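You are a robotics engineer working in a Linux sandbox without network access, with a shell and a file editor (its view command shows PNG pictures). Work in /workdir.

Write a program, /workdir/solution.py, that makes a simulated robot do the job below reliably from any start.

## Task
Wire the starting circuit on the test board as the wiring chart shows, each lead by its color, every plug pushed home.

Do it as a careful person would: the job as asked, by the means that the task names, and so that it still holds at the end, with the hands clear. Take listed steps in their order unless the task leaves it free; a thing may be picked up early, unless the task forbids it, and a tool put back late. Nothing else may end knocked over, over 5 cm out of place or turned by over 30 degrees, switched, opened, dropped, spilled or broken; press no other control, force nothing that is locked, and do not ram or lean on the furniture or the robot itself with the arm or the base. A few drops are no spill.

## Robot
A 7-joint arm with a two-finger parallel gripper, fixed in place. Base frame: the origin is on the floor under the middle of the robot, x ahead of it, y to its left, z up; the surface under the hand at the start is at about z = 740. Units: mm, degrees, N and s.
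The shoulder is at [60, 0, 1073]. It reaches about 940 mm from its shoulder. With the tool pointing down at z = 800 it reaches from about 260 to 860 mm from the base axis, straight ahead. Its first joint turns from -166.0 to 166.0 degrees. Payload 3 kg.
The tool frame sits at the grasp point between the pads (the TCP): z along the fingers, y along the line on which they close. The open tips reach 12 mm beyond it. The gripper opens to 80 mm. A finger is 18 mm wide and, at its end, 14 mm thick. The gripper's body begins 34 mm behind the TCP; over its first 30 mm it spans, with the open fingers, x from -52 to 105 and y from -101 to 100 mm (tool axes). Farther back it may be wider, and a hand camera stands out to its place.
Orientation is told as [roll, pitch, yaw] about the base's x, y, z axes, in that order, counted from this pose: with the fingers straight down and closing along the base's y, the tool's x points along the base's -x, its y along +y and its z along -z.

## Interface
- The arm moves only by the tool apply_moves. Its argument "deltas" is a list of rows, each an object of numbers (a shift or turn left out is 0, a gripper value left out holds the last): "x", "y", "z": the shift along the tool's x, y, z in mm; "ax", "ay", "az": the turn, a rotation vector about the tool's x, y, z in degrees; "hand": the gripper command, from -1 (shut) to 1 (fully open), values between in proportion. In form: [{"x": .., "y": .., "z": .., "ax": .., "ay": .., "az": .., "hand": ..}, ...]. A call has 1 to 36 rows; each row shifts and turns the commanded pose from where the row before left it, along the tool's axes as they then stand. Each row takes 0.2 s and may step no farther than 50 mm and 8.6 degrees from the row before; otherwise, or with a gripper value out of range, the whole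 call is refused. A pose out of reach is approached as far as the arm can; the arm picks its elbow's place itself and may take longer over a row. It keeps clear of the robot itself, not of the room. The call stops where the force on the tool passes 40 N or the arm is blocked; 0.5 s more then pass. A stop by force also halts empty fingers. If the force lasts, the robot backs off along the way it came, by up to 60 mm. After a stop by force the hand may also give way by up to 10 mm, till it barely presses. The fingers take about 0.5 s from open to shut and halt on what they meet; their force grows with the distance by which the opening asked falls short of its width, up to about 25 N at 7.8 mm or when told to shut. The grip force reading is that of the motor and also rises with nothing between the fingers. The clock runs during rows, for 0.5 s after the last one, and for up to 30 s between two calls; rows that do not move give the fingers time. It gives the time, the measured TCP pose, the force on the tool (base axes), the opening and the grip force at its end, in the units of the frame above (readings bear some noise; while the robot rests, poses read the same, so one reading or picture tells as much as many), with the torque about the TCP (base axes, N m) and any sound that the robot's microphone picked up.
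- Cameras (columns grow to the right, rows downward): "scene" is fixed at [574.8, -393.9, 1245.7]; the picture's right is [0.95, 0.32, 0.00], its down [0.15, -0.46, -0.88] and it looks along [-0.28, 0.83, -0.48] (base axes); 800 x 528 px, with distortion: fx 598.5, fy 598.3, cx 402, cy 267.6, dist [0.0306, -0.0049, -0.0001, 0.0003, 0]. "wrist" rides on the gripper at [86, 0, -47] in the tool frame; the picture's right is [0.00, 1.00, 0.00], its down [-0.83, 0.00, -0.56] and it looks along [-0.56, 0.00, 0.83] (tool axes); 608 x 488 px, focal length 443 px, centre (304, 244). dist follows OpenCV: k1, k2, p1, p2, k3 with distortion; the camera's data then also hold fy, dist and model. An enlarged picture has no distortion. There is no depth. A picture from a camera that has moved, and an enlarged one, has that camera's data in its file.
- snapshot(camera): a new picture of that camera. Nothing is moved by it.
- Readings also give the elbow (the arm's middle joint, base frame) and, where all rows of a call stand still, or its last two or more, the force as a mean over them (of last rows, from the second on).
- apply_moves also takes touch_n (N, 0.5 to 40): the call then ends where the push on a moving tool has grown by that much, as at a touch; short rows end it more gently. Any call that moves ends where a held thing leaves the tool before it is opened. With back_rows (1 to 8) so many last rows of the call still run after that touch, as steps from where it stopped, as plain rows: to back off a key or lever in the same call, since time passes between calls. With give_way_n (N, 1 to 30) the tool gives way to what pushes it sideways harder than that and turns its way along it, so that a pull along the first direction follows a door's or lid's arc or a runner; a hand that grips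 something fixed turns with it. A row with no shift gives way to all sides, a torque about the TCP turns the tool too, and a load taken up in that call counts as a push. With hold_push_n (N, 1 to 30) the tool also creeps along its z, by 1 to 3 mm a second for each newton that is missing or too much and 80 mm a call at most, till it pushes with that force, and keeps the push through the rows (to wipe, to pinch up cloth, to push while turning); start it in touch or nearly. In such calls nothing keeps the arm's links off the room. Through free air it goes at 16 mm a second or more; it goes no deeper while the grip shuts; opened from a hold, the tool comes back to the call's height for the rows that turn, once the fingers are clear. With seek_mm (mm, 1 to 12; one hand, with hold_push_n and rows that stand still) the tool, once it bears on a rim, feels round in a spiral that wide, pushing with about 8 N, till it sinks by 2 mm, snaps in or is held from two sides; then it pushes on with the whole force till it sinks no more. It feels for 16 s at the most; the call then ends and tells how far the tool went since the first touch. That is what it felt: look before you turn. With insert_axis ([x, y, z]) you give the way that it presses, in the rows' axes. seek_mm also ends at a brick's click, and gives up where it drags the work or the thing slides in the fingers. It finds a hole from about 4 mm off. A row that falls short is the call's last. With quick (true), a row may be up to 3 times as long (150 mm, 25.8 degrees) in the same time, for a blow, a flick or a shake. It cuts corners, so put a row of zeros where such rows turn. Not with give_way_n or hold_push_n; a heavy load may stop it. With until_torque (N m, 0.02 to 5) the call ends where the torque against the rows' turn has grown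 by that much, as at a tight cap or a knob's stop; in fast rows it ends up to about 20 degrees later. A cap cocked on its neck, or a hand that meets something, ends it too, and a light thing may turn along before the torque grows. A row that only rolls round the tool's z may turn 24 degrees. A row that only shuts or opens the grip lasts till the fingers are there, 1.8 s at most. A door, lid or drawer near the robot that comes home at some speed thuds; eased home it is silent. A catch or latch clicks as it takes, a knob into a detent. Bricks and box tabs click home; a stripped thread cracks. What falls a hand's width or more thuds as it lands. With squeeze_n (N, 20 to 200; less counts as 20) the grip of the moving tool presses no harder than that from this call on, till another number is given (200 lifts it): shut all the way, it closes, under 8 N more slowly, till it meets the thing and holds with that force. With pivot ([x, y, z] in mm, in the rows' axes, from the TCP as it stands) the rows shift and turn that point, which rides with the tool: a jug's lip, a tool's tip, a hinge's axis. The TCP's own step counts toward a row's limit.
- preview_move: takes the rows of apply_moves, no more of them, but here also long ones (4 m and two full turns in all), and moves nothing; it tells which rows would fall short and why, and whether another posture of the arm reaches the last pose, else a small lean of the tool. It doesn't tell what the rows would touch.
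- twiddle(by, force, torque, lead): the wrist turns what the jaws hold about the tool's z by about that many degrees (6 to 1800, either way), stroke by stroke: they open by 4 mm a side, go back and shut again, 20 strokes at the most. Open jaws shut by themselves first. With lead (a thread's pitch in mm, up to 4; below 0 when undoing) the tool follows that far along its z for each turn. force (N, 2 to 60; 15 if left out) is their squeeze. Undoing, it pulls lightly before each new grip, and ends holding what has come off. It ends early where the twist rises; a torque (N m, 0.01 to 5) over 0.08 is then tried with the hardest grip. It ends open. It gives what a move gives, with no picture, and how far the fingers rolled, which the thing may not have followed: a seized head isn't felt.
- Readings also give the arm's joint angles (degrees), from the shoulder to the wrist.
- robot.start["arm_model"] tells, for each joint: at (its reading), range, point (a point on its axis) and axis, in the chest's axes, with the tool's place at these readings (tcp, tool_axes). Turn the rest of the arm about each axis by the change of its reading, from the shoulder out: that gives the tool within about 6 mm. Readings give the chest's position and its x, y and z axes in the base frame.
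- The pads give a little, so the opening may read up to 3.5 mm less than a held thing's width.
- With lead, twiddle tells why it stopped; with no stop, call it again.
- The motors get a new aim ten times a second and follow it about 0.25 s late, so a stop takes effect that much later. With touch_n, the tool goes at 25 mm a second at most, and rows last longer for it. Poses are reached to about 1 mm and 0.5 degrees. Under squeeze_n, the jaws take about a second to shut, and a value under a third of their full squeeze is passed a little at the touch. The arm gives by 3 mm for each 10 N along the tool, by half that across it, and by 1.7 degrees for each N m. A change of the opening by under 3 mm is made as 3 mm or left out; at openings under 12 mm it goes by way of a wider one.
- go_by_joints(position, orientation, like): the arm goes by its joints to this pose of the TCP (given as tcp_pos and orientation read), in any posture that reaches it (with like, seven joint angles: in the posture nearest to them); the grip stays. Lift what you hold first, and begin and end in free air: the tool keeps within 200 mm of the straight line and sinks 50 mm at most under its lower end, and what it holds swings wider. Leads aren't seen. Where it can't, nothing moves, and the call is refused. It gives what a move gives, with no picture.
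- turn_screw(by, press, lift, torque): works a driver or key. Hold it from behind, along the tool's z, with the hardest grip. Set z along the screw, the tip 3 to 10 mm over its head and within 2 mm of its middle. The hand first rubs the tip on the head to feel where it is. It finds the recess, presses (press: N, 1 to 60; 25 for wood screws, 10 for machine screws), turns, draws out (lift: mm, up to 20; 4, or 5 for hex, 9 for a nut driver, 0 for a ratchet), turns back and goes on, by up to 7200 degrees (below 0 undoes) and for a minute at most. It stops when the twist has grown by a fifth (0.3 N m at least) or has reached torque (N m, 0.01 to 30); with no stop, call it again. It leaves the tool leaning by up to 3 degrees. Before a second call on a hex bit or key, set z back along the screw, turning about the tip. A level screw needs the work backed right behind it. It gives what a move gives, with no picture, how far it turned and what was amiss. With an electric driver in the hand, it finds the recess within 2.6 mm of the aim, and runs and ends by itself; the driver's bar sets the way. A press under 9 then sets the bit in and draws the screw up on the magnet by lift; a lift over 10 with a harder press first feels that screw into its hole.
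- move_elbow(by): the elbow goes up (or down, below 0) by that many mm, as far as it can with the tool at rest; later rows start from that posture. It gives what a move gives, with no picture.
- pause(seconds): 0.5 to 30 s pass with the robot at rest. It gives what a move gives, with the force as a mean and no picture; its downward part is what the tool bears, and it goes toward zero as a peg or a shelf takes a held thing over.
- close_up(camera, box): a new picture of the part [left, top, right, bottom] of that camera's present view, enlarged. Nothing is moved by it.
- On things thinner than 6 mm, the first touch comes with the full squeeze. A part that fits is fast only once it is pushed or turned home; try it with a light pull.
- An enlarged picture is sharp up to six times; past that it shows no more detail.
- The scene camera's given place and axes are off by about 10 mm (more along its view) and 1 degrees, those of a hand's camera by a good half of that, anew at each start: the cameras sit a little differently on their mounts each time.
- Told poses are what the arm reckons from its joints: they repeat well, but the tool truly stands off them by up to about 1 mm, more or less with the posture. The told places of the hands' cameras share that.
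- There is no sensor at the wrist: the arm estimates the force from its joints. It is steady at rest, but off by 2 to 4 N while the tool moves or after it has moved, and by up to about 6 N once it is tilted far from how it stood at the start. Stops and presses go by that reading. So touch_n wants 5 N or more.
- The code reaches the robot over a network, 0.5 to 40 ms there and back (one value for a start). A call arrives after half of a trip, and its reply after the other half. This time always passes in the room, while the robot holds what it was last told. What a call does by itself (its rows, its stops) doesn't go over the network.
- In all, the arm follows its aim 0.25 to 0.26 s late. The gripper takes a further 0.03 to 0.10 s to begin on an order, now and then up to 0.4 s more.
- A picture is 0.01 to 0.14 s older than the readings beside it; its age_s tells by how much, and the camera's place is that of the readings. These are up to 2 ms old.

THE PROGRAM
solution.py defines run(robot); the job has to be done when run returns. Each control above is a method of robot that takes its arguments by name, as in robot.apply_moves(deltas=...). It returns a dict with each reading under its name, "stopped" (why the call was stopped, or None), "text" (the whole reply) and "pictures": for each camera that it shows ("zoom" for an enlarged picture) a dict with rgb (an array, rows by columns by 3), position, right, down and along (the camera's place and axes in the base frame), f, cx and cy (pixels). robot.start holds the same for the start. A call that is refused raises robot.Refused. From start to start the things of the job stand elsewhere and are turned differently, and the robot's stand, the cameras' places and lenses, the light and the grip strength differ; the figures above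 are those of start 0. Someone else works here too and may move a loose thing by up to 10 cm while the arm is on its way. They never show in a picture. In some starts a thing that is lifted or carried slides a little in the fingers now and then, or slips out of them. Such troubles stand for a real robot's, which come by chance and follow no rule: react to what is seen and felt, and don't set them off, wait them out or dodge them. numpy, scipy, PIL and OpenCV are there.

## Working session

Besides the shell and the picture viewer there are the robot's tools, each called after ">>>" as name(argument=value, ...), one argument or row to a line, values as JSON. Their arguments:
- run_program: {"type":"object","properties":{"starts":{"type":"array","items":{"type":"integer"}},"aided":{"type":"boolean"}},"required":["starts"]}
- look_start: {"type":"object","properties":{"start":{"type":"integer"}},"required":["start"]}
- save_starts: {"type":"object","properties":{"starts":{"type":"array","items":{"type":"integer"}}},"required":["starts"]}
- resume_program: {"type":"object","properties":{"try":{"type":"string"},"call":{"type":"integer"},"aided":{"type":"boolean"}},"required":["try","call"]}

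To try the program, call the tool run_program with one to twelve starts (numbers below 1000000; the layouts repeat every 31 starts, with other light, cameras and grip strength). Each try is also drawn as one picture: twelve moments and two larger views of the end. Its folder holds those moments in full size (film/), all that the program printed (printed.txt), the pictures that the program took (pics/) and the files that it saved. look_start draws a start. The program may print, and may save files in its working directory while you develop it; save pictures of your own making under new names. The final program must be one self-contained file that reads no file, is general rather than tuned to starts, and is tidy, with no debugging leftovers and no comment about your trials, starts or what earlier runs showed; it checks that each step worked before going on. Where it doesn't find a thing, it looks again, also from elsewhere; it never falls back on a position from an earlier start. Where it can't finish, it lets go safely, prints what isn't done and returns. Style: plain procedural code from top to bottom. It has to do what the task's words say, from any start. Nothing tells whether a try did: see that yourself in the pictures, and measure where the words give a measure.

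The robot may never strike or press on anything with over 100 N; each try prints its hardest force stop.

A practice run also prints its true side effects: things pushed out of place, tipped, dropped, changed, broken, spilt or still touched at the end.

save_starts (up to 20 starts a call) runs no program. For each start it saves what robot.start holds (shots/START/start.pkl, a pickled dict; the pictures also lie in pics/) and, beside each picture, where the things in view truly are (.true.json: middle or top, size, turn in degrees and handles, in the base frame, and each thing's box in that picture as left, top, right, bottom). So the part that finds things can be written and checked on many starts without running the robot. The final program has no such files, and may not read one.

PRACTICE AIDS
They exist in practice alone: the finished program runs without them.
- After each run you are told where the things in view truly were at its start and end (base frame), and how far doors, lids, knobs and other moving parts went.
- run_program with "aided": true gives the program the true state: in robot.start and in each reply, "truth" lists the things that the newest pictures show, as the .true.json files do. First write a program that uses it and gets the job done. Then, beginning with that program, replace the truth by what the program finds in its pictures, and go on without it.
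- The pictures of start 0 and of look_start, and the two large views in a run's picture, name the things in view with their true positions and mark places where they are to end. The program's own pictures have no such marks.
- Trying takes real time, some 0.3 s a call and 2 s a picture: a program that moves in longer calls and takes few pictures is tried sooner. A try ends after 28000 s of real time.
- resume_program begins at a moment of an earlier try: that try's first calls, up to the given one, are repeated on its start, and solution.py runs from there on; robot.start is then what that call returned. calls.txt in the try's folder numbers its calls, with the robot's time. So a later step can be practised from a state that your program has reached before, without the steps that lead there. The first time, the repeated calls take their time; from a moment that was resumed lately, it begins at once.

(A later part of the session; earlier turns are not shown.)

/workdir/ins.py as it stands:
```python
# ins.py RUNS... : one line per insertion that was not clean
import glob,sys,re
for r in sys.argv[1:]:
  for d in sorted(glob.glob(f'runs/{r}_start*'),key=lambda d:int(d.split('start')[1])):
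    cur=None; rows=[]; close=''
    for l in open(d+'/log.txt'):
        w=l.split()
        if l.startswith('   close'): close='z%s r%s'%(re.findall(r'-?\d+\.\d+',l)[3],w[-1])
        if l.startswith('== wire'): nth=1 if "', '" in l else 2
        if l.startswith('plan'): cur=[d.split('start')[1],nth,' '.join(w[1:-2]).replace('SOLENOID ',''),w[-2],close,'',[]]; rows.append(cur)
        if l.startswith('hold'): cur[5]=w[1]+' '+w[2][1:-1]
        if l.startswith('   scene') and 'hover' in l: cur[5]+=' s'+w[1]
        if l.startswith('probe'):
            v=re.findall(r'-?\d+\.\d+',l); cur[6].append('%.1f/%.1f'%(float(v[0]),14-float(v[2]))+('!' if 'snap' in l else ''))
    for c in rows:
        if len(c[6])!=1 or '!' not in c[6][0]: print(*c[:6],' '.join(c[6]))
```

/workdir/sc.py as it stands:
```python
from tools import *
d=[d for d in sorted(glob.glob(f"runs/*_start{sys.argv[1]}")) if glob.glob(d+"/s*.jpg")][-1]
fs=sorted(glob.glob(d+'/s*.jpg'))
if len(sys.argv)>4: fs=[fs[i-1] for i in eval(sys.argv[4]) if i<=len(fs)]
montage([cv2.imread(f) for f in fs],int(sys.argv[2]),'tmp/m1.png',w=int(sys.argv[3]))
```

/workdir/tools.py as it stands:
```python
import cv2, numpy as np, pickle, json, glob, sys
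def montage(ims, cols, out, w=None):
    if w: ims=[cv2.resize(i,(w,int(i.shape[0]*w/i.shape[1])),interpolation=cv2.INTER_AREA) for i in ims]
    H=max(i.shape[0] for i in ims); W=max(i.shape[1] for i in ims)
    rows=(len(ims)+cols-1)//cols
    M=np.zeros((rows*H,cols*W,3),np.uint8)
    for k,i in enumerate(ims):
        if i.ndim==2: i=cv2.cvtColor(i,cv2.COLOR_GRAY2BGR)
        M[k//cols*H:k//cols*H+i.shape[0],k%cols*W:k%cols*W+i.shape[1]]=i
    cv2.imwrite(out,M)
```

>>> run_program(
  starts=[6,8,10,11,14,15,16,17],
)

```text
start 6: the program ran to its end; ended at 3722 s after 2338 calls; force stops 0; side effects: none; picture: runs/025_start6/film.png
truly, at the start (base frame, mm): red jumper lead middle [461.0, 319.0, 749.0]; red bullet plug middle [362.0, 390.0, 746.0], turned -118.0 degrees; red bullet plug middle [342.0, 351.0, 746.0], turned -118.0 degrees; white jumper lead middle [473.0, -397.0, 743.0]; white bullet plug middle [371.0, -319.0, 746.0], turned -117.0 degrees; white bullet plug middle [351.0, -358.0, 746.0], turned -117.0 degrees; yellow jumper lead middle [537.0, 317.0, 743.0]; yellow bullet plug middle [409.0, 313.0, 746.0], turned -78.0 degrees; yellow bullet plug middle [418.0, 270.0, 746.0], turned -78.0 degrees; green jumper lead middle [549.0, 414.0, 743.0]; green bullet plug middle [421.0, 404.0, 746.0], turned -76.0 degrees; green bullet plug middle [432.0, 362.0, 746.0], turned -76.0 degrees; black jumper lead middle [403.0, -170.0, 743.0]; black bullet plug middle [303.0, -88.0, 746.0], turned -111.0 degrees; black bullet plug middle [287.0, -129.0, 746.0], turned -111.0 degrees; wiring chart middle [730.0, 68.0, 873.0], turned -92.0 degrees
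truly, at the end (base frame, mm): red jumper lead middle [417.0, 117.0, 817.0]; red bullet plug middle [506.0, 156.0, 813.0], turned -52.0 degrees; red bullet plug middle [416.0, 173.0, 791.0], turned 108.0 degrees; white jumper lead middle [484.0, 48.0, 821.0]; white bullet plug middle [416.0, -51.0, 791.0], turned 30.0 degrees; white bullet plug middle [416.0, 131.0, 791.0], turned 129.0 degrees; yellow jumper lead middle [366.0, -16.0, 799.0]; yellow bullet plug middle [416.0, -93.0, 791.0], turned 140.0 degrees; yellow bullet plug middle [416.0, 61.0, 791.0], turned -90.0 degrees; green jumper lead middle [410.0, 22.0, 800.0]; green bullet plug middle [506.0, -14.0, 797.0], turned 60.0 degrees; green bullet plug middle [416.0, 19.0, 791.0], turned -80.0 degrees; black jumper lead middle [489.0, -107.0, 786.0]; black bullet plug middle [506.0, -56.0, 797.0], turned 59.0 degrees; black bullet plug middle [472.0, -175.0, 746.0], turned 97.0 degrees; wiring chart middle [730.0, 68.0, 873.0], turned -92.0 degrees
Not done. Empty sockets: BATTERY - - plugs that may not be home: none

start 8: the program ran to its end; ended at 1499 s after 1202 calls; force stops 2, the hardest at 52 N; side effects: none; picture: runs/025_start8/film.png
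truly, at the start (base frame, mm): red jumper lead middle [234.0, 595.0, 743.0]; red bullet plug middle [107.0, 582.0, 746.0], turned -77.0 degrees; red bullet plug middle [120.0, 541.0, 746.0], turned -73.0 degrees; white jumper lead middle [705.0, 225.0, 743.0]; white bullet plug middle [594.0, 162.0, 746.0], turned -51.0 degrees; white bullet plug middle [621.0, 128.0, 746.0], turned -51.0 degrees; yellow jumper lead middle [225.0, 523.0, 744.0]; yellow bullet plug middle [145.0, 422.0, 746.0], turned -29.0 degrees; yellow bullet plug middle [185.0, 403.0, 746.0], turned -30.0 degrees; green jumper lead middle [110.0, 576.0, 743.0]; green bullet plug middle [-17.0, 573.0, 746.0], turned -79.0 degrees; green bullet plug middle [-9.0, 530.0, 746.0], turned -79.0 degrees; black jumper lead middle [507.0, 195.0, 743.0]; black bullet plug middle [381.0, 174.0, 746.0], turned -71.0 degrees; black bullet plug middle [396.0, 133.0, 746.0], turned -71.0 degrees
truly, at the end (base frame, mm): red jumper lead middle [326.0, 402.0, 847.0]; red bullet plug middle [354.0, 503.0, 813.0], turned -64.0 degrees; red bullet plug middle [278.0, 452.0, 791.0], turned 154.0 degrees; white jumper lead middle [398.0, 386.0, 798.0]; white bullet plug middle [436.0, 293.0, 791.0], turned -25.0 degrees; white bullet plug middle [307.0, 422.0, 791.0], turned -4.0 degrees; yellow jumper lead middle [376.0, 288.0, 806.0]; yellow bullet plug middle [357.0, 373.0, 791.0], turned 34.0 degrees; yellow bullet plug middle [466.0, 264.0, 791.0], turned -5.0 degrees; green jumper lead middle [376.0, 366.0, 804.0]; green bullet plug middle [387.0, 343.0, 791.0], turned 144.0 degrees; green bullet plug middle [474.0, 383.0, 797.0], turned 122.0 degrees; black jumper lead middle [400.0, 360.0, 834.0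]; black bullet plug middle [503.0, 354.0, 797.0], turned 125.0 degrees; black bullet plug middle [383.0, 473.0, 813.0], turned -94.0 degrees; wiring chart middle [579.0, 649.0, 873.0], turned -28.0 degrees
All five leads are wired and every plug is home.

start 10: the program ran to its end; ended at 1227 s after 1012 calls; force stops 0; side effects: none; picture: runs/025_start10/film.png
truly, at the start (base frame, mm): red jumper lead middle [158.0, 714.0, 743.0]; red bullet plug middle [53.0, 642.0, 746.0], turned -46.0 degrees; red bullet plug middle [83.0, 610.0, 746.0], turned -46.0 degrees; white jumper lead middle [576.0, 251.0, 743.0]; white bullet plug middle [477.0, 170.0, 746.0], turned -41.0 degrees; white bullet plug middle [510.0, 141.0, 746.0], turned -41.0 degrees; yellow jumper lead middle [110.0, 591.0, 743.0]; yellow bullet plug middle [1.0, 524.0, 746.0], turned -48.0 degrees; yellow bullet plug middle [30.0, 491.0, 746.0], turned -48.0 degrees; green jumper lead middle [7.0, 655.0, 743.0]; green bullet plug middle [-112.0, 626.0, 746.0], turned -77.0 degrees; green bullet plug middle [-102.0, 583.0, 746.0], turned -77.0 degrees; black jumper lead middle [427.0, 226.0, 743.0]; black bullet plug middle [300.0, 230.0, 746.0], turned -86.0 degrees; black bullet plug middle [306.0, 188.0, 746.0], turned -82.0 degrees
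truly, at the end (base frame, mm): red jumper lead middle [213.0, 454.0, 821.0]; red bullet plug middle [248.0, 539.0, 813.0], turned -107.0 degrees; red bullet plug middle [172.0, 487.0, 791.0], turned 154.0 degrees; white jumper lead middle [279.0, 414.0, 799.0]; white bullet plug middle [330.0, 329.0, 791.0], turned 179.0 degrees; white bullet plug middle [201.0, 457.0, 791.0], turned 96.0 degrees; yellow jumper lead middle [281.0, 336.0, 794.0]; yellow bullet plug middle [360.0, 299.0, 791.0], turned 66.0 degrees; yellow bullet plug middle [251.0, 408.0, 791.0], turned -44.0 degrees; green jumper lead middle [279.0, 371.0, 794.0]; green bullet plug middle [281.0, 378.0, 791.0], turned 145.0 degrees; green bullet plug middle [368.0, 419.0, 797.0], turned 84.0 degrees; black jumper lead middle [352.0, 507.0, 841.0]; black bullet plug middle [397.0, 389.0, 797.0], turned 175.0 degrees; black bullet plug middle [277.0, 509.0, 813.0], turned 170.0 degrees; wiring chart middle [501.0, 571.0, 873.0], turned -47.0 degrees
All five leads are wired and every plug is home.

start 11: the program ran to its end; ended at 1072 s after 829 calls; force stops 0; side effects: none; picture: runs/025_start11/film.png
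truly, at the start (base frame, mm): red jumper lead middle [100.0, 705.0, 743.0]; red bullet plug middle [8.0, 617.0, 746.0], turned -36.0 degrees; red bullet plug middle [43.0, 591.0, 746.0], turned -36.0 degrees; white jumper lead middle [654.0, 243.0, 743.0]; white bullet plug middle [543.0, 181.0, 746.0], turned -51.0 degrees; white bullet plug middle [570.0, 147.0, 746.0], turned -51.0 degrees; yellow jumper lead middle [113.0, 512.0, 743.0]; yellow bullet plug middle [68.0, 432.0, 746.0], turned -63.0 degrees; yellow bullet plug middle [87.0, 393.0, 746.0], turned -63.0 degrees; green jumper lead middle [-21.0, 697.0, 743.0]; green bullet plug middle [-138.0, 647.0, 746.0], turned -57.0 degrees; green bullet plug middle [-114.0, 610.0, 746.0], turned -57.0 degrees; black jumper lead middle [432.0, 265.0, 743.0]; black bullet plug middle [320.0, 203.0, 746.0], turned -51.0 degrees; black bullet plug middle [348.0, 169.0, 746.0], turned -51.0 degrees; wiring chart middle [615.0, 580.0, 873.0], turned -44.0 degrees
truly, at the end (base frame, mm): red jumper lead middle [220.0, 439.0, 867.0]; red bullet plug middle [247.0, 539.0, 813.0], turned -45.0 degrees; red bullet plug middle [172.0, 487.0, 791.0], turned 155.0 degrees; white jumper lead middle [287.0, 426.0, 799.0]; white bullet plug middle [330.0, 329.0, 791.0], turned -25.0 degrees; white bullet plug middle [202.0, 457.0, 791.0], turned 92.0 degrees; yellow jumper lead middle [300.0, 331.0, 801.0]; yellow bullet plug middle [360.0, 299.0, 791.0], turned -14.0 degrees; yellow bullet plug middle [251.0, 408.0, 791.0], turned -49.0 degrees; green jumper lead middle [272.0, 378.0, 797.0]; green bullet plug middle [281.0, 378.0, 791.0], turned 145.0 degrees; green bullet plug middle [368.0, 419.0, 797.0], turned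 124.0 degrees; black jumper lead middle [295.0, 446.0, 838.0]; black bullet plug middle [397.0, 389.0, 797.0], turned -145.0 degrees; black bullet plug middle [278.0, 509.0, 813.0], turned -94.0 degrees; wiring chart middle [615.0, 580.0, 873.0], turned -44.0 degrees
All five leads are wired and every plug is home.

start 14: the program ran to its end; ended at 1416 s after 1162 calls; force stops 0; side effects: none; picture: runs/025_start14/film.png
truly, at the start (base frame, mm): red jumper lead middle [212.0, 709.0, 743.0]; red bullet plug middle [102.0, 646.0, 746.0], turned -53.0 degrees; red bullet plug middle [128.0, 611.0, 746.0], turned -53.0 degrees; white jumper lead middle [635.0, 120.0, 743.0]; white bullet plug middle [513.0, 80.0, 746.0], turned -62.0 degrees; white bullet plug middle [534.0, 41.0, 746.0], turned -62.0 degrees; yellow jumper lead middle [197.0, 553.0, 743.0]; yellow bullet plug middle [78.0, 522.0, 746.0], turned -74.0 degrees; yellow bullet plug middle [90.0, 480.0, 746.0], turned -74.0 degrees; green jumper lead middle [169.0, 699.0, 745.0]; green bullet plug middle [41.0, 703.0, 746.0], turned -84.0 degrees; green bullet plug middle [49.0, 662.0, 746.0], turned -75.0 degrees; black jumper lead middle [544.0, 314.0, 743.0]; black bullet plug middle [450.0, 225.0, 746.0], turned -33.0 degrees; black bullet plug middle [487.0, 201.0, 746.0], turned -33.0 degrees
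truly, at the end (base frame, mm): red jumper lead middle [238.0, 570.0, 837.0]; red bullet plug middle [318.0, 539.0, 813.0], turned -45.0 degrees; red bullet plug middle [242.0, 487.0, 791.0], turned 65.0 degrees; white jumper lead middle [367.0, 420.0, 797.0]; white bullet plug middle [401.0, 329.0, 791.0], turned -24.0 degrees; white bullet plug middle [272.0, 457.0, 791.0], turned 0.0 degrees; yellow jumper lead middle [342.0, 313.0, 799.0]; yellow bullet plug middle [431.0, 299.0, 791.0], turned -15.0 degrees; yellow bullet plug middle [322.0, 408.0, 791.0], turned -140.0 degrees; green jumper lead middle [380.0, 346.0, 794.0]; green bullet plug middle [439.0, 419.0, 797.0], turned 126.0 degrees; green bullet plug middle [352.0, 378.0, 791.0], turned 56.0 degrees; black jumper lead middle [356.0, 436.0, 821.0]; black bullet plug middle [348.0, 509.0, 813.0], turned -5.0 degrees; black bullet plug middle [468.0, 389.0, 797.0], turned 90.0 degrees; wiring chart middle [580.0, 642.0, 873.0], turned -60.0 degrees
All five leads are wired and every plug is home.

start 15: the program ran to its end; ended at 2777 s after 1986 calls; force stops 0; side effects: none; picture: runs/025_start15/film.png
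truly, at the start (base frame, mm): red jumper lead middle [435.0, 433.0, 743.0]; red bullet plug middle [319.0, 423.0, 746.0], turned -69.0 degrees; red bullet plug middle [309.0, 378.0, 746.0], turned -73.0 degrees; white jumper lead middle [593.0, -363.0, 743.0]; white bullet plug middle [497.0, -280.0, 746.0], turned -121.0 degrees; white bullet plug middle [474.0, -318.0, 746.0], turned -121.0 degrees; yellow jumper lead middle [504.0, 287.0, 743.0]; yellow bullet plug middle [398.0, 337.0, 746.0], turned -122.0 degrees; yellow bullet plug middle [375.0, 300.0, 746.0], turned -122.0 degrees; green jumper lead middle [494.0, 500.0, 743.0]; green bullet plug middle [356.0, 502.0, 746.0], turned -84.0 degrees; green bullet plug middle [387.0, 478.0, 746.0], turned -100.0 degrees; black jumper lead middle [433.0, -228.0, 743.0]; black bullet plug middle [328.0, -164.0, 746.0], turned -120.0 degrees; black bullet plug middle [306.0, -202.0, 746.0], turned -120.0 degrees; wiring chart middle [755.0, -39.0, 873.0], turned -85.0 degrees
truly, at the end (base frame, mm): red jumper lead middle [411.0, 169.0, 823.0]; red bullet plug middle [416.0, 223.0, 791.0], turned 20.0 degrees; red bullet plug middle [506.0, 206.0, 813.0], turned -81.0 degrees; white jumper lead middle [472.0, 116.0, 828.0]; white bullet plug middle [416.0, 181.0, 791.0], turned -42.0 degrees; white bullet plug middle [416.0, -1.0, 791.0], turned 79.0 degrees; yellow jumper lead middle [376.0, 43.0, 794.0]; yellow bullet plug middle [416.0, 111.0, 791.0], turned 0.0 degrees; yellow bullet plug middle [416.0, -43.0, 791.0], turned 50.0 degrees; green jumper lead middle [417.0, 95.0, 803.0]; green bullet plug middle [506.0, 36.0, 797.0], turned 70.0 degrees; green bullet plug middle [416.0, 69.0, 791.0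], turned -80.0 degrees; black jumper lead middle [494.0, 61.0, 826.0]; black bullet plug middle [506.0, -6.0, 797.0], turned 76.0 degrees; black bullet plug middle [506.0, 164.0, 815.0], turned 39.0 degrees; wiring chart middle [755.0, -39.0, 873.0], turned -85.0 degrees
Not done. Empty sockets: none - plugs that may not be home: BATTERY -

start 16: the program ran to its end; ended at 993 s after 705 calls; force stops 0; side effects: none; picture: runs/025_start16/film.png
truly, at the start (base frame, mm): red jumper lead middle [214.0, 592.0, 743.0]; red bullet plug middle [115.0, 512.0, 746.0], turned -40.0 degrees; red bullet plug middle [149.0, 483.0, 746.0], turned -40.0 degrees; white jumper lead middle [759.0, 79.0, 743.0]; white bullet plug middle [632.0, 63.0, 746.0], turned -73.0 degrees; white bullet plug middle [645.0, 21.0, 746.0], turned -73.0 degrees; yellow jumper lead middle [264.0, 491.0, 743.0]; yellow bullet plug middle [199.0, 387.0, 746.0], turned -28.0 degrees; yellow bullet plug middle [238.0, 366.0, 746.0], turned -28.0 degrees; green jumper lead middle [236.0, 665.0, 743.0]; green bullet plug middle [144.0, 577.0, 746.0], turned -36.0 degrees; green bullet plug middle [179.0, 551.0, 746.0], turned -36.0 degrees; black jumper lead middle [498.0, 162.0, 743.0]; black bullet plug middle [375.0, 164.0, 746.0], turned -43.0 degrees; black bullet plug middle [407.0, 134.0, 746.0], turned -43.0 degrees; wiring chart middle [542.0, 581.0, 873.0], turned -46.0 degrees
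truly, at the end (base frame, mm): red jumper lead middle [319.0, 413.0, 911.0]; red bullet plug middle [389.0, 468.0, 813.0], turned -106.0 degrees; red bullet plug middle [313.0, 417.0, 791.0], turned 155.0 degrees; white jumper lead middle [438.0, 360.0, 806.0]; white bullet plug middle [472.0, 258.0, 791.0], turned -26.0 degrees; white bullet plug middle [343.0, 387.0, 791.0], turned 80.0 degrees; yellow jumper lead middle [437.0, 294.0, 900.0]; yellow bullet plug middle [392.0, 337.0, 791.0], turned -50.0 degrees; yellow bullet plug middle [501.0, 228.0, 791.0], turned -15.0 degrees; green jumper lead middle [415.0, 303.0, 806.0]; green bullet plug middle [509.0, 348.0, 797.0], turned 174.0 degrees; green bullet plug middle [422.0, 308.0, 791.0], turned -35.0 degrees; black jumper lead middle [458.0, 365.0, 828.0]; black bullet plug middle [419.0, 439.0, 813.0], turned -104.0 degrees; black bullet plug middle [539.0, 318.0, 797.0], turned 90.0 degrees; wiring chart middle [542.0, 581.0, 873.0], turned -46.0 degrees
All five leads are wired and every plug is home.

start 17: the program ran to its end; ended at 1934 s after 1459 calls; force stops 3, the hardest at 52 N; side effects: none; picture: runs/025_start17/film.png
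truly, at the start (base frame, mm): red jumper lead middle [446.0, -140.0, 743.0]; red bullet plug middle [379.0, -32.0, 746.0], turned -138.0 degrees; red bullet plug middle [346.0, -61.0, 746.0], turned -138.0 degrees; white jumper lead middle [69.0, -638.0, 743.0]; white bullet plug middle [9.0, -525.0, 746.0], turned -142.0 degrees; white bullet plug middle [-25.0, -552.0, 746.0], turned -142.0 degrees; yellow jumper lead middle [562.0, -255.0, 743.0]; yellow bullet plug middle [505.0, -141.0, 746.0], turned -144.0 degrees; yellow bullet plug middle [470.0, -167.0, 746.0], turned -144.0 degrees; green jumper lead middle [543.0, -14.0, 743.0]; green bullet plug middle [431.0, 48.0, 746.0], turned -109.0 degrees; green bullet plug middle [417.0, 6.0, 746.0], turned -109.0 degrees; black jumper lead middle [165.0, -472.0, 743.0]; black bullet plug middle [61.0, -394.0, 746.0], turned -106.0 degrees; black bullet plug middle [48.0, -436.0, 746.0], turned -106.0 degrees; wiring chart middle [475.0, -616.0, 873.0], turned -138.0 degrees
truly, at the end (base frame, mm): red jumper lead middle [350.0, -214.0, 852.0]; red bullet plug middle [433.0, -283.0, 813.0], turned -20.0 degrees; red bullet plug middle [381.0, -207.0, 791.0], turned -80.0 degrees; white jumper lead middle [323.0, -330.0, 803.0]; white bullet plug middle [223.0, -366.0, 791.0], turned -114.0 degrees; white bullet plug middle [351.0, -237.0, 791.0], turned -20.0 degrees; yellow jumper lead middle [277.0, -382.0, 819.0]; yellow bullet plug middle [302.0, -286.0, 791.0], turned -50.0 degrees; yellow bullet plug middle [193.0, -395.0, 791.0], turned 165.0 degrees; green jumper lead middle [232.0, -357.0, 816.0]; green bullet plug middle [272.0, -316.0, 791.0], turned 54.0 degrees; green bullet plug middle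 [312.0, -403.0, 797.0], turned 25.0 degrees; black jumper lead middle [335.0, -329.0, 827.0]; black bullet plug middle [403.0, -313.0, 813.0], turned -5.0 degrees; black bullet plug middle [283.0, -433.0, 797.0], turned 19.0 degrees; wiring chart middle [475.0, -616.0, 873.0], turned -138.0 degrees
All five leads are wired and every plug is home.
```

```bash
cd /workdir && cmp <(cat src/*.py) solution.py && echo same && rm -rf tmp/src_025 && cp -r src tmp/src_025 && python res.py 025; python ins.py 025 | cut -c1-170
```

```text
same
  6  W! W! G! Gs G.! YA Y! Y! R! R! BA B.! Bj Bj Bs[F] BNU[pop]! B.j B.j Bj B.j Bj BNU[pop]..! Bs[F] Bj Bj Bj Bj BNU[pop]! Bs Bj Bj Bj Bj BNU[pop]! Bs Bj B.j Bj Bj BNU[pop]! Bs B.j Bj Bj Bj BNU[pop]! C(BRAKE IN 0.8)(COIL 1.1)(KEY B 0.8)(BATTERY + 1.2)(GND 1.4) C(BLADE IN 0.9) C Not done. Empty sockets: BATTERY - - plugs that may not be home: none
  8  W! Wj W! G! G! YA Y! Y![F][pop][F] C(KEY S 1.2)(BRAKE OUT 1.8)(BLADE IN None) C(BRAKE IN 1.4) C Ys? Y0NU[pop]! Y! RA R! R! BA B.....! B! C(KEY S 0.2)(BRAKE OUT 0.8)(BLADE IN 1.3) C OK
 10  W! W! G! Gs[F] Gs G! YA Y! Y! R! R! BA B! Bj B! C(BLADE OUT 1.0)(BRAKE OUT 0.6) C(BLADE IN 0.9) C(KEY S 0.1)(BATTERY + -0.1) C OK
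 11  W! W! G! Gs[F] G! YA Y! Ys Ys Y..! R! R! BA B! B! C(BRAKE IN 1.1)(BRAKE OUT 3.1) C OK
 14  W! Wj Wj W! G! Gs G[F][snag].! Y........A Y! Y! RcA R.! R! BA B! B! C(COIL 0.6)(BLADE OUT 1.2) C(BRAKE IN 0.9)(KEY B 1.1) C(BATTERY + 1.5) C OK
 15  W! W! GA G! Gs G! YA Y! Ys[F] Ys Ys YNU[pop]! Y! RcA R! Rs[F] Rs Rs RNU[pop]! R! B! Bj Bs? B......j[F] BNU[pop]! Bj Bj B...j Bj Bm BNU[pop]! Bj Bj Bj Bj Bj Bj BNU[pop]! B! C(BRAKE OUT 1.5)(BATTERY - 2.6) C(BLADE OUT 1.1)(BLADE IN 0.8)(BATTERY - 1.4) C(BATTERY - 1.7) C Not done. Empty sockets: none - plugs that may not be home: BATTERY -
 16  WA W! W! GA G..! G! YA Y...! Y! R! R! BA BA B! B! C OK
 17  W.! W! G! Gs Gj G! YA Y! Y![F][pop][F] C(BRAKE OUT 1.9)(BLADE IN None) C Y0NU[pop]jA Y! Y.! RcA RcA Rm R? R? R? R? R? R? R[F]m R? R? BA B! B! R? R? R? R? R? R? R? R? Rm R? RcA R! R! C OK
6 2 BLADE OUT 100.0 z6.94 r0.62 0.9900000095367432 18.38 s4 -2.8/0.5 0.5/14.2!
6 1 GND 55.0 z7.31 r-15.62 1.0 19.02 s9 -0.2/0.5 0.6/14.1!
6 2 BATTERY - 40.0 z5.31 r2.97 0.9800000190734863 18.78 s10 1.0/12.2
6 2 BATTERY - 40.0 z5.12 r7.5 0.9599999785423279 17.3 s11 0.7/11.3
6 2 BATTERY - 40.0 z4.88 r12.81 0.9599999785423279 19.26 s13 -3.1/0.4 0.6/13.2
6 2 BATTERY - 40.0 z3.25 r-10.78 0.9300000071525574 18.9 s14 0.1/-0.3 2.8/12.5
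6 2 BATTERY - 40.0 z3.56 r5.0 0.9800000190734863 18.54 s15 0.9/11.8
6 2 BATTERY - 40.0 z3.56 r5.0 0.9700000286102295 19.46 s16 -0.1/-0.2 1.4/11.6
6 2 BATTERY - 40.0 z3.81 r4.53 1.0 19.38 s17 0.8/12.5
6 2 GND 55.0 z3.81 r4.53 0.9900000095367432 19.14 s18 -2.8/0.4 -2.1/0.0 0.7/14.6!
6 2 BATTERY - 40.0 z6.62 r3.75 1.0 19.9 s19 0.7/12.8
6 2 BATTERY - 40.0 z5.25 r2.97 1.0 20.22 s20 1.1/11.4
6 2 BATTERY - 40.0 z5.44 r2.19 0.9900000095367432 21.42 s21 1.8/12.3
6 2 BATTERY - 40.0 z3.75 r2.66 1.0 20.22 s22 0.9/12.7
6 2 BATTERY - 40.0 z6.12 r1.25 1.0 20.82 s24 0.7/11.8
6 2 BATTERY - 40.0 z5.19 r1.09 1.0 20.02 s25 1.0/12.3
6 2 BATTERY - 40.0 z4.5 r1.72 1.0 20.18 s26 0.7/12.7
6 2 BATTERY - 40.0 z5.81 r1.41 1.0 20.42 s27 1.0/12.5
6 2 BATTERY - 40.0 z5.0 r2.03 0.9900000095367432 20.38 s29 0.6/11.9
6 2 BATTERY - 40.0 z5.81 r1.72 0.9700000286102295 20.94 s30 0.0/-0.5 1.8/12.2
6 2 BATTERY - 40.0 z5.38 r2.03 1.0 20.18 s31 1.1/12.5
6 2 BATTERY - 40.0 z4.38 r1.72 1.0 21.1 s32 0.9/11.8
6 2 BATTERY - 40.0 z4.81 r0.94 0.9700000286102295 21.7 s34 -0.6/-0.5 1.6/11.9
6 2 BATTERY - 40.0 z4.81 r2.03 1.0 20.42 s35 1.4/12.6
6 2 BATTERY - 40.0 z5.19 r2.66 0.9900000095367432 20.22 s36 0.9/11.9
6 2 BATTERY - 40.0 z5.31 r1.09 0.9800000190734863 21.06 s37 1.2/12.4
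8 2 KEY S -50.0 z7.56 r-9.06 0.88 18.6 s2 1.3/9.7
8 1 GND 80.0 z6.94 r-5.0 1.0 19.58 s12 -0.2/0.4 -1.5/0.2 -3.2/0.1 3.2/1.8 -1.9/0.3 0.9/14.3!
10 1 BRAKE OUT -65.0 z5.56 r-0.31  
10 2 BATTERY - 35.0 z6.0 r0.62 0.9399999976158142 17.3 s10 0.6/12.2
11 2 BLADE IN 85.0 z8.56 r-1.56 0.9900000095367432 19.62 s6 -2.5/0.2 -4.5/0.1 2.8/14.5!
14 2 KEY S -45.0 z6.25 r-3.28 0.8700000047683716 17.6 s2 -0.3/9.9
14 2 KEY S -45.0 z9.5 r-0.62 0.88 20.0 s3 0.2/8.6
14 2 BLADE OUT 100.0 z4.94 r0.31 0.9800000190734863 19.22 s7 -2.9/0.8 0.3/13.4!
14 1 BRAKE OUT -70.0 z6.06 r0.0 0.9900000095367432 19.34 s8 -1.9/-0.5 -3.7/0.3 -0.3/0.6 -5.1/0.2 -0.4/-2.2 2.7/-2.9 -0.3/1.6 -2.7/3.6
14 1 KEY B 110.0 z5.94 r0.0 0.9900000095367432 19.54 s11 -1.0/1.1 0.7/13.1!
15 2 BATTERY - 40.0 z6.31 r2.03 0.9900000095367432 20.62 s12 1.3/12.6
15 2 BATTERY - 40.0 z4.19 r4.22 0.8999999761581421 19.9 s13 -1.6/0.6 1.4/2.1 -4.5/0.5 -1.3/0.7 -6.1/1.2 2.4/2.0 2.4/12.9
15 2 BATTERY - 40.0 z6.94 r3.12 0.9700000286102295 20.62 s15 0.9/10.5
15 2 BATTERY - 40.0 z5.75 r2.19 0.9700000286102295 20.1 s16 2.6/12.4
15 2 BATTERY - 40.0 z4.31 r4.84 0.8999999761581421 22.14 s17 3.9/-0.3 1.7/-0.1 5.9/-0.1 2.6/12.4
15 2 BATTERY - 40.0 z5.69 r2.34 0.9200000166893005 21.5 s18 3.6/12.1
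15 2 BATTERY - 40.0 z4.56 r5.31 0.9900000095367432 19.22 s20 2.0/12.7
15 2 BATTERY - 40.0 z3.19 r5.78 0.9900000095367432 18.9 s21 1.1/13.3
15 2 BATTERY - 40.0 z1.81 r5.62 0.9800000190734863 19.14 s22 1.4/12.3
15 2 BATTERY - 40.0 z2.88 r5.16 0.9900000095367432 19.02 s23 2.0/13.0
15 2 BATTERY - 40.0 z4.12 r5.31 0.9800000190734863 18.82 s24 2.1/12.6
15 2 BATTERY - 40.0 z3.12 r6.09 0.9800000190734863 18.22 s25 1.6/12.8
16 1 COIL 40.0 z6.69 r0.16 0.9599999785423279 19.26 s3 -0.5/0.5 2.0/0.0 -2.4/13.8!
16 1 BRAKE OUT -60.0 z8.31 r-14.06 0.9800000190734863 18.9 s5 -2.1/1.4 -4.0/0.3 -5.8/0.1 -0.1/14.1!
17 1 BRAKE IN -70.0 z7.0 r-1.56 0.9800000190734863 19.3 s1 -0.6/0.0 -1.1/14.5!
17 2 BLADE OUT 100.0 z6.0 r0.0 0.9900000095367432 19.82 s4 1.7/11.8
17 2 BRAKE OUT -60.0 z5.69 r-0.16 0.9300000071525574 20.5 s8 1.4/13.5
17 2 BLADE IN 85.0 z6.25 r-0.16 0.9399999976158142 18.62 s10 -2.1/0.7 0.2/13.9!
```

```bash
cd /workdir && grep -A32 "^hold 0.98.*18.78" runs/025_start6/log.txt | head -36 | cut -c1-150; grep -B3 -A12 "^from above BATTERY -" runs/025_start15/log.txt | cut -c1-150 | head -20; grep "^check" runs/025_start15/log.txt | cut -c1-330;  python sc.py 6 2 900 "[10,14,19,39]"
```

```text
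hold 0.9800000190734863 [18.78, -0.5, -9.5, 0.0] low 0.9800000190734863 [18.78, -0.5, -9.5, 0.0]
   scene 10 hover BATTERY -
   mv t=868.7 n=3 [-67.4, 51.8, 101.6] sw 118 tilt -41 F [1.0, -2.3, 1.5] w 11.3 [30, 26, -29, 124, 46, 71, -160]  
   mv t=869.5 n=1 [-67.6, 50.9, 100.6] sw 118 tilt -41 F [-0.2, -1.8, 0.6] w 11.3 [30, 26, -29, 124, 46, 71, -160]  
   mv t=870.8 n=4 [-67.5, 50.4, 97.3] sw 118 tilt -41 F [-3.7, 1.0, 12.6] w 11.3 [30, 27, -28, 124, 46, 71, -160]  
   step -1.07 0.98 4.3
   mv t=871.8 n=2 [-68.0, 50.4, 93.4] sw 118 tilt -41 F [-1.6, 3.1, 4.1] w 11.3 [30, 27, -28, 124, 47, 71, -160]  
   step -1.45 4.88 6.3
   mv t=872.9 n=3 [-68.0, 50.4, 90.1] sw 118 tilt -41 F [-2.7, -0.5, 9.4] w 11.3 [30, 28, -28, 124, 47, 71, -160]  
   step -1.45 8.18 10.58
   mv t=873.9 n=2 [-68.0, 50.8, 88.4] sw 118 tilt -41 F [-4.2, 1.3, 14.4] w 11.3 [30, 28, -28, 124, 47, 71, -161]  
   step -1.2 9.88 14.08
   mv t=874.8 n=2 [-67.2, 51.4, 86.9] sw 118 tilt -41 F [-5.2, 0.3, 18.2] w 11.3 [30, 28, -28, 124, 47, 71, -161]  
   step -0.2 11.38 15.98
   mv t=875.8 n=2 [-66.5, 52.0, 86.5] sw 118 tilt -41 F [-6.7, 1.9, 22.9] w 11.3 [29, 28, -28, 123, 47, 71, -161]  
   step 0.73 11.78 17.68
   mv t=876.9 n=3 [-66.6, 51.9, 86.5] sw 118 tilt -41 F [-0.7, -3.6, 20.9] w 11.3 [30, 28, -28, 124, 47, 70, -161]  
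   step 0.58 11.78 18.28
   mv t=878.2 n=4 [-66.3, 52.4, 86.1] sw 119 tilt -42 F [-10.8, 2.6, 26.1] w 11.3 [29, 29, -28, 123, 47, 71, -161]  
   step 1.14 12.18 18.48
   mv t=879.8 n=5 [-66.4, 52.0, 86.2] sw 118 tilt -41 F [2.0, -8.7, 22.3] w 11.3 [30, 28, -28, 124, 47, 70, -160]  
   step 0.8 12.08 19.08
   mv t=881.0 n=3 [-66.3, 52.2, 86.1] sw 118 tilt -41 F [-3.5, -1.7, 24.2] w 11.3 [29, 28, -27, 123, 47, 71, -161]  
   step 1.01 12.18 19.18
probe [1.01, 0.06, 1.82] asked 19.18            [-3.5, -1.7, 24.2]
   mv t=882.1 n=3 [-66.4, 52.0, 86.2] sw 118 tilt -41 F [1.6, -0.9, 3.7] w 11.3 [29, 28, -27, 124, 47, 70, -160]  
   mv t=884.0 n=7 [-66.7, 51.5, 123.3] sw 118 tilt -41 F [1.7, -1.1, -1.8] w 11.3 [31, 23, -30, 125, 44, 73, -157]  
   mv t=891.8 n=36 [312.8, -48.9, 109.7] sw 116 tilt 36 F [-0.7, 0.1, 0.9] w 11.3 [2, 10, -35, 148, -76, 28, -44]  
   mv t=893.1 n=4 [313.1, -48.8, 45.5] sw 115 tilt 49 F [-0.6, -1.2, 1.1] w 11.3 [9, 27, -35, 142, -88, 32, -19]  
   mv t=894.1 n=2 [312.5, -49.5, 28.8] sw 115 tilt 49 F [0.8, -0.7, 0.0] w 11.3 [8, 31, -34, 141, -88, 31, -17]  
   mv t=895.5 n=4 [311.9, -49.5, 17.6] sw 115 tilt 49 F [-0.2, 0.5, -0.9] w 11.3 [8, 33, -33, 140, -90, 30, -14]  
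   mv t=896.4 n=1 [311.9, -49.4, 17.8] sw 115 tilt 49 F [0.4, -2.1, -0.4] w 24.4 [8, 33, -33, 140, -89, 30, -15]  
   mv t=897.8 n=4 [311.4, -49.5, 68.6] sw 115 tilt 49 F [-0.8, -0.8, -1.0] w 24.4 [9, 22, -36, 145, -86, 34, -23]  
pressed BRAKE OUT 1.5 11.3
   mv t=2570.4 n=1 [132.9, -44.7, 69.2] sw 146 tilt -0 F [1.8, -2.2, -4.4] w 22.5 [36, 8, -37, 162, 23, 13, -163]  
   mv t=2573.7 n=14 [133.3, -44.0, 199.7] sw 146 tilt -0 F [1.7, -2.2, -2.5] w 22.5 [32, -26, -43, 160, -27, 42, -128]  
from above BATTERY - 40.0 15.22
   mv t=2574.9 n=2 [132.5, -44.1, 243.6] sw 146 tilt 0 F [1.3, -2.5, -2.6] w 22.5 [31, -33, -40, 158, -26, 52, -127]  
   mv t=2576.0 n=0 [132.2, -43.8, 243.5] sw 146 tilt 0 F [1.4, -2.0, -1.9] w 22.5 [15, -28, -23, 159, -14, 48, -136]  
   mv t=2578.1 n=7 [-73.6, 45.6, 243.6] sw 112 tilt 0 F [-0.7, -2.0, -2.2] w 22.5 [28, -6, -8, 139, -1, 46, -109]  
   mv t=2578.8 n=1 [-73.4, 44.1, 212.4] sw 112 tilt 0 F [0.4, -2.7, -1.9] w 22.5 [28, -2, -8, 141, -1, 42, -109]  
   mv t=2582.3 n=15 [-75.2, 45.3, 98.4] sw 112 tilt 0 F [-1.0, -3.3, 0.0] w 22.7 [27, 13, -6, 142, 3, 25, -112]  
   mv t=2583.0 n=1 [-73.2, 44.7, 92.5] sw 112 tilt -0 F [0.9, -3.2, -0.8] w 22.5 [26, 14, -6, 142, 4, 24, -113]  
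   mv t=2583.8 n=1 [-74.4, 44.9, 92.7] sw 112 tilt 0 F [1.3, -2.9, -2.5] w 22.5 [27, 14, -6, 142, 4, 24, -112]  
   mv t=2584.7 n=1 [-74.2, 44.7, 92.7] sw 112 tilt 0 F [0.8, -3.3, -2.8] w 11.3 [27, 14, -6, 142, 4, 24, -112]  
   mv t=2586.4 n=6 [-74.3, 45.4, 90.4] sw 112 tilt 0 F [-3.2, -5.8, 11.8] w 11.3 [27, 15, -6, 142, 4, 24, -112]  
   mv t=2587.3 n=2 [-74.3, 45.4, 90.1] sw 112 tilt 0 F [-4.3, -5.3, 17.2] w 11.3 [27, 15, -6, 142, 4, 24, -112]  
   mv t=2588.4 n=3 [-74.2, 45.3, 90.5] sw 112 tilt 0 F [0.8, -3.4, 0.9] w 11.3 [27, 14, -6, 142, 4, 23, -112]  
pressed BATTERY - 2.6 11.3
--
pressed BLADE IN 0.8 11.5
   mv t=2665.8 n=1 [-21.1, -44.9, 69.9] sw 75 tilt -0 F [0.6, -2.5, -2.0] w 21.6 [26, 8, -8, 160, 6, 13, -77]  
   mv t=2669.1 n=14 [-20.7, -44.5, 200.2] sw 75 tilt -0 F [0.6, -1.6, -2.4] w 21.6 [28, -18, -12, 159, -5, 39, -69]  
check 0.3 {'KEY S': '0.75 -0.3', 'BRAKE IN': '0.80 0.0', 'SOLENOID COIL': '0.82 0.0', 'BLADE OUT': '0.83 0.5', 'BRAKE OUT': '0.86 0.8', 'BLADE IN': '0.81 0.4', 'KEY B': '0.85 -0.5', 'BATTERY +': '0.83 -0.6', 'SOLENOID GND': '0.80 0.2', 'BATTERY -': '0.73 1.5'}
check 0.2 {'KEY S': '0.74 0.0', 'BRAKE IN': '0.80 0.1', 'SOLENOID COIL': '0.84 0.0', 'BLADE OUT': '0.83 0.8', 'BRAKE OUT': '0.86 0.0', 'BLADE IN': '0.79 0.8', 'KEY B': '0.85 -0.3', 'BATTERY +': '0.81 -0.7', 'SOLENOID GND': '0.79 0.5', 'BATTERY -': '0.72 2.3'}
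check 0.2 {'KEY S': '0.79 0.0', 'BRAKE IN': '0.80 0.3', 'SOLENOID COIL': '0.85 0.2', 'BLADE OUT': '0.83 0.1', 'BRAKE OUT': '0.85 0.0', 'BLADE IN': '0.81 0.0', 'KEY B': '0.86 -0.4', 'BATTERY +': '0.86 -0.2', 'SOLENOID GND': '0.81 0.3', 'BATTERY -': '0.72 2.5'}
check 0.0 {'KEY S': '0.79 0.6', 'BRAKE IN': '0.81 0.5', 'SOLENOID COIL': '0.83 0.0', 'BLADE OUT': '0.83 0.0', 'BRAKE OUT': '0.83 -0.2', 'BLADE IN': '0.81 0.6', 'KEY B': '0.84 -0.1', 'BATTERY +': '0.85 0.0', 'SOLENOID GND': '0.79 0.3', 'BATTERY -': '0.72 2.7'}
```

View /workdir/tmp/m1.png

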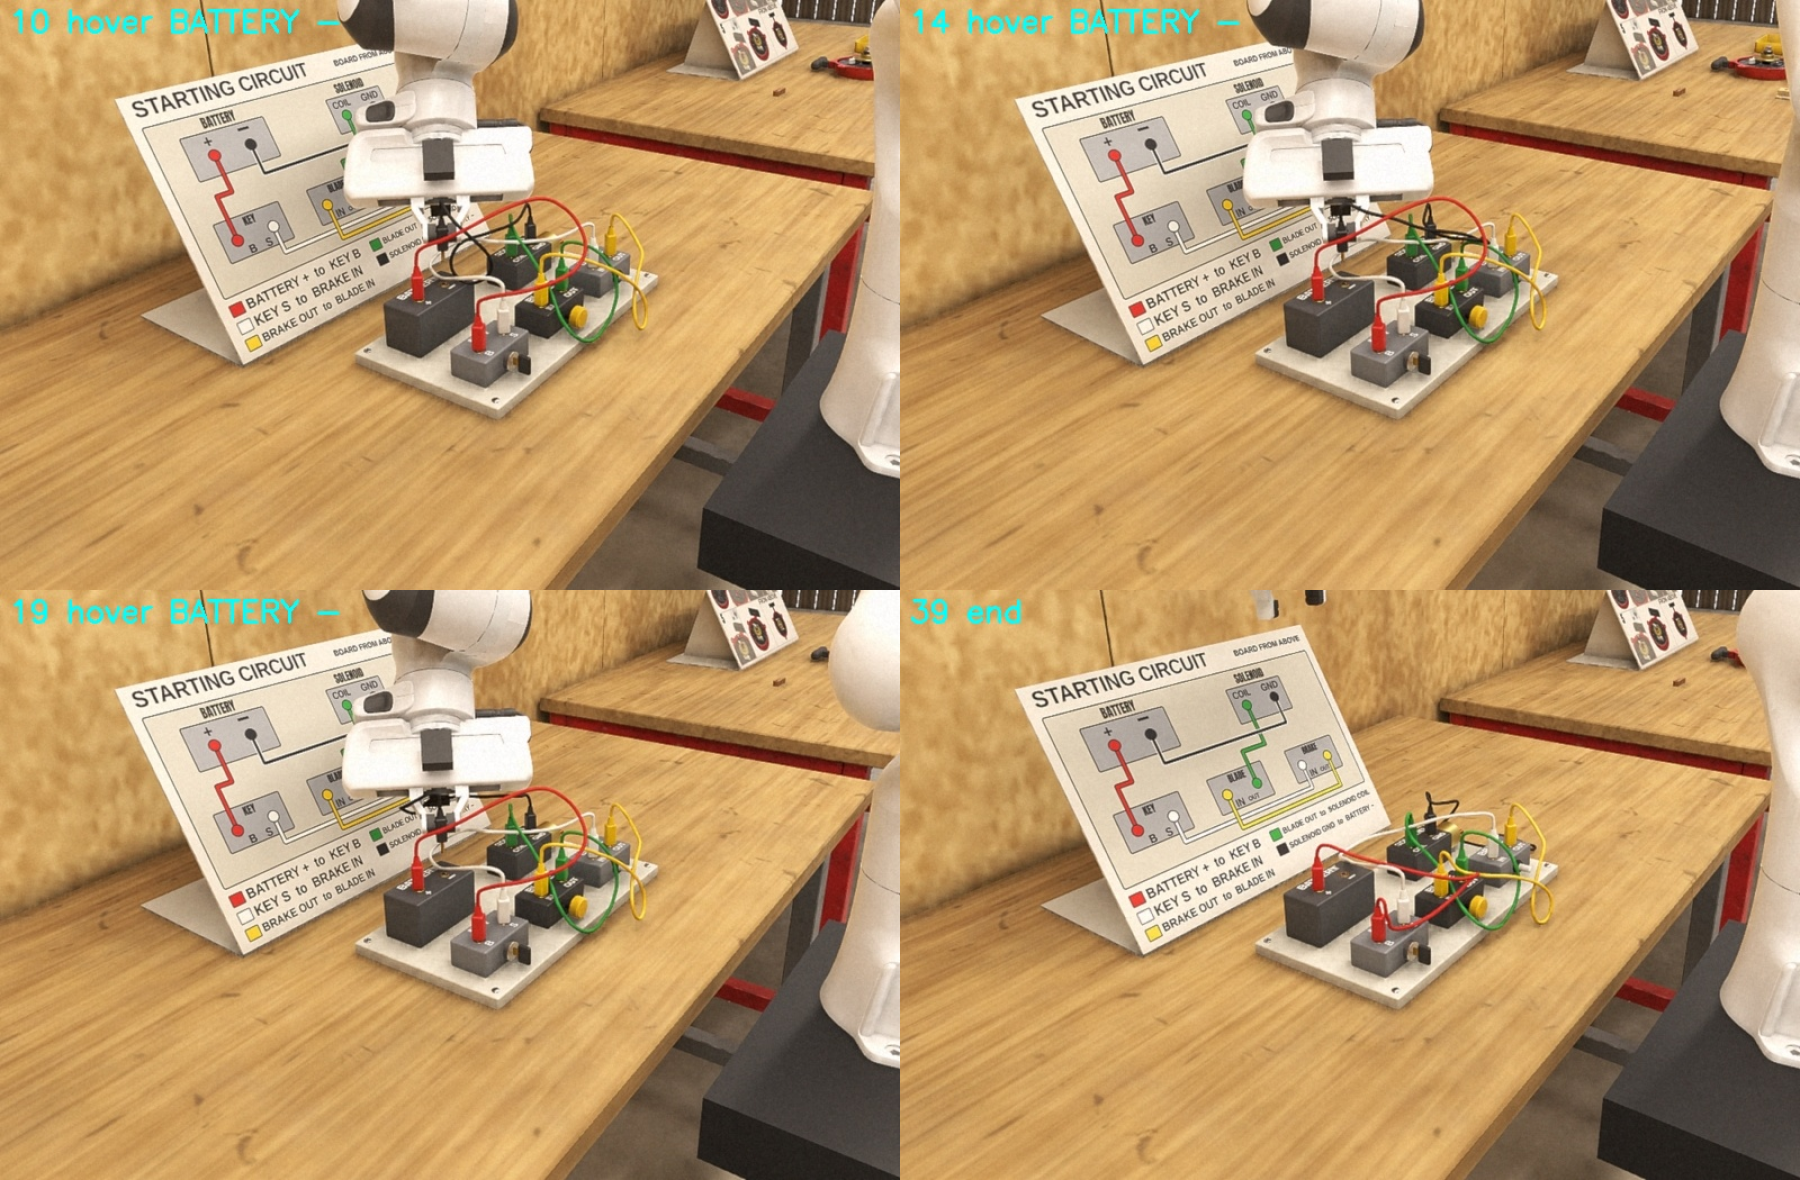

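```bash
cd /workdir && python -c "
from tools import *
import re
def z(s,name,k):
    return [(s,int(l.split()[-1])) for l in open(f'runs/025_start{s}/log.txt') if l.startswith('   zoom '+name)][k]
L=z(15,'BATTERY -',slice(0,5))+z(6,'BATTERY +',slice(0,5))+z(14,'KEY S',slice(0,5))+z(8,'KEY S',slice(0,5))
ims=[]
for s,n in L:
    im=cv2.imread(f'runs/025_start{s}/v{n:03d}.png'); cv2.putText(im,f'{s}:{n}',(8,40),0,1.3,(255,255,0),3); ims.append(im)
montage(ims,5,'tmp/m1.png',w=340)"; for s in 8 14; do grep -A40 "^plan KEY S" runs/025_start$s/log.txt | grep -m1 -A30 "^hold" | grep -A1 -E "mv" | grep -v "^--" | paste - - | cut -c1-160 | sed -E 's/\[[-0-9, ]*\] +\t/ /' | head -13; done
```

```text
   mv t=186.1 n=3 [-84.3, -51.9, 78.8] sw 31 tilt -41 F [-1.6, 2.4, 1.1] w 11.0     mv t=186.8 n=1 [-85.3, -51.8, 78.6] sw 32 
   mv t=187.6 n=1 [-83.9, -50.6, 78.7] sw 31 tilt -41 F [-1.2, 2.6, 0.0] w 11.0     mv t=188.9 n=4 [-85.2, -50.9, 73.1] sw 31 
   step -1.2 2.97 4.3	   mv t=190.0 n=3 [-85.1, -51.3, 71.4] sw 31 tilt -41 F [-2.5, 1.5, 12.5] w 11.0 [22, 24, 34, 136, 142, 14, -174]  
   step -0.89 4.67 8.47	   mv t=190.9 n=2 [-84.6, -51.6, 69.5] sw 31 tilt -41 F [-3.5, 2.1, 12.6] w 11.0 [22, 24, 34, 136, 142, 14, -175]  
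   step -0.3 6.57 10.37	   mv t=191.8 n=2 [-84.0, -52.3, 68.6] sw 32 tilt -42 F [-2.0, 6.0, 13.0] w 11.0 [22, 24, 34, 137, 142, 15, -175]  
   step 0.6 7.47 12.47	   mv t=192.9 n=3 [-84.2, -52.1, 68.7] sw 31 tilt -41 F [-3.9, -4.6, 20.1] w 11.0 [23, 24, 34, 136, 142, 15, -175]  
   step 0.3 7.37 13.57	   mv t=194.3 n=4 [-82.9, -53.2, 66.8] sw 32 tilt -42 F [-3.4, 7.2, 12.4] w 11.0 [23, 24, 34, 137, 142, 16, -175]  
   step 1.98 9.27 13.67	   mv t=195.8 n=5 [-83.3, -52.4, 66.5] sw 32 tilt -41 F [-4.9, -9.8, 20.2] w 11.0 [23, 24, 33, 136, 142, 15, -175]  
   step 1.16 9.57 15.77	   mv t=196.9 n=3 [-83.2, -52.5, 66.4] sw 32 tilt -41 F [-3.9, -1.9, 19.1] w 11.0 [23, 24, 33, 137, 142, 15, -175]  
   step 1.26 9.67 16.27	   mv t=198.0 n=3 [-83.3, -52.4, 66.5] sw 32 tilt -41 F [-1.7, 0.4, 0.8] w 11.0 [24, 24, 33, 136, 142, 15, -175]  
   mv t=199.7 n=6 [-84.4, -51.6, 102.6] sw 31 tilt -41 F [-0.5, 3.2, -0.6] w 11.0     mv t=207.6 n=36 [305.9, 47.0, 205.6] sw 
   mv t=209.7 n=8 [317.9, 51.3, 49.2] sw 129 tilt 40 F [-0.5, 2.0, -0.1] w 11.0     mv t=210.6 n=2 [318.1, 52.2, 31.8] sw 129 t
   mv t=211.9 n=4 [318.1, 52.2, 20.3] sw 129 tilt 40 F [-0.6, 0.6, -1.0] w 11.0     mv t=212.9 n=1 [318.0, 51.4, 20.4] sw 129 t
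   mv t=189.1 n=3 [-84.8, -51.5, 76.9] sw 31 tilt -41 F [0.5, 1.0, 0.7] w 11.2     mv t=189.8 n=1 [-84.7, -51.6, 77.4] sw 31 ti
   mv t=191.1 n=4 [-85.4, -51.1, 72.8] sw 31 tilt -41 F [1.8, 3.3, 5.1] w 11.2     step -1.2 2.29 4.3
   mv t=192.0 n=2 [-85.2, -51.0, 70.6] sw 32 tilt -41 F [1.4, 3.9, 5.3] w 11.2     step -1.1 4.49 6.3
   mv t=192.9 n=2 [-85.1, -51.0, 67.7] sw 32 tilt -41 F [1.9, 3.2, 6.4] w 11.2     step -1.1 7.39 10.19
   mv t=193.8 n=2 [-85.0, -51.2, 67.0] sw 32 tilt -42 F [1.0, 3.1, 13.6] w 11.2     step -0.9 8.09 13.29
   mv t=194.5 n=1 [-85.0, -51.3, 66.7] sw 32 tilt -42 F [1.5, 5.9, 14.3] w 11.2     step -0.8 8.39 14.19
   mv t=195.4 n=2 [-84.3, -51.9, 66.6] sw 32 tilt -42 F [2.6, 10.4, 12.1] w 11.2     step 0.1 8.49 14.69
   mv t=196.6 n=3 [-84.4, -51.8, 65.3] sw 32 tilt -41 F [-0.9, -6.3, 17.0] w 11.2     step -0.0 9.79 14.99
   mv t=197.7 n=4 [-84.2, -51.9, 65.2] sw 32 tilt -42 F [0.7, 5.1, 12.6] w 11.2     step 0.2 9.89 16.49
   mv t=199.2 n=5 [-84.7, -51.5, 65.3] sw 31 tilt -41 F [1.4, -16.7, 14.5] w 11.2     step -0.5 9.79 16.79
   mv t=200.3 n=3 [-84.6, -51.6, 65.2] sw 32 tilt -41 F [1.5, -3.6, 13.1] w 11.2     step -0.3 9.89 16.89
   mv t=201.4 n=3 [-84.8, -51.4, 66.6] sw 32 tilt -41 F [3.4, -3.0, -2.9] w 11.2     mv t=203.1 n=6 [-86.4, -51.4, 103.7] sw 32 
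   mv t=210.8 n=36 [326.8, 44.0, 169.1] sw 123 tilt 30 F [-0.8, -0.2, -2.6] w 11.2     mv t=212.8 n=7 [326.7, 43.9, 45.7] sw 1
```

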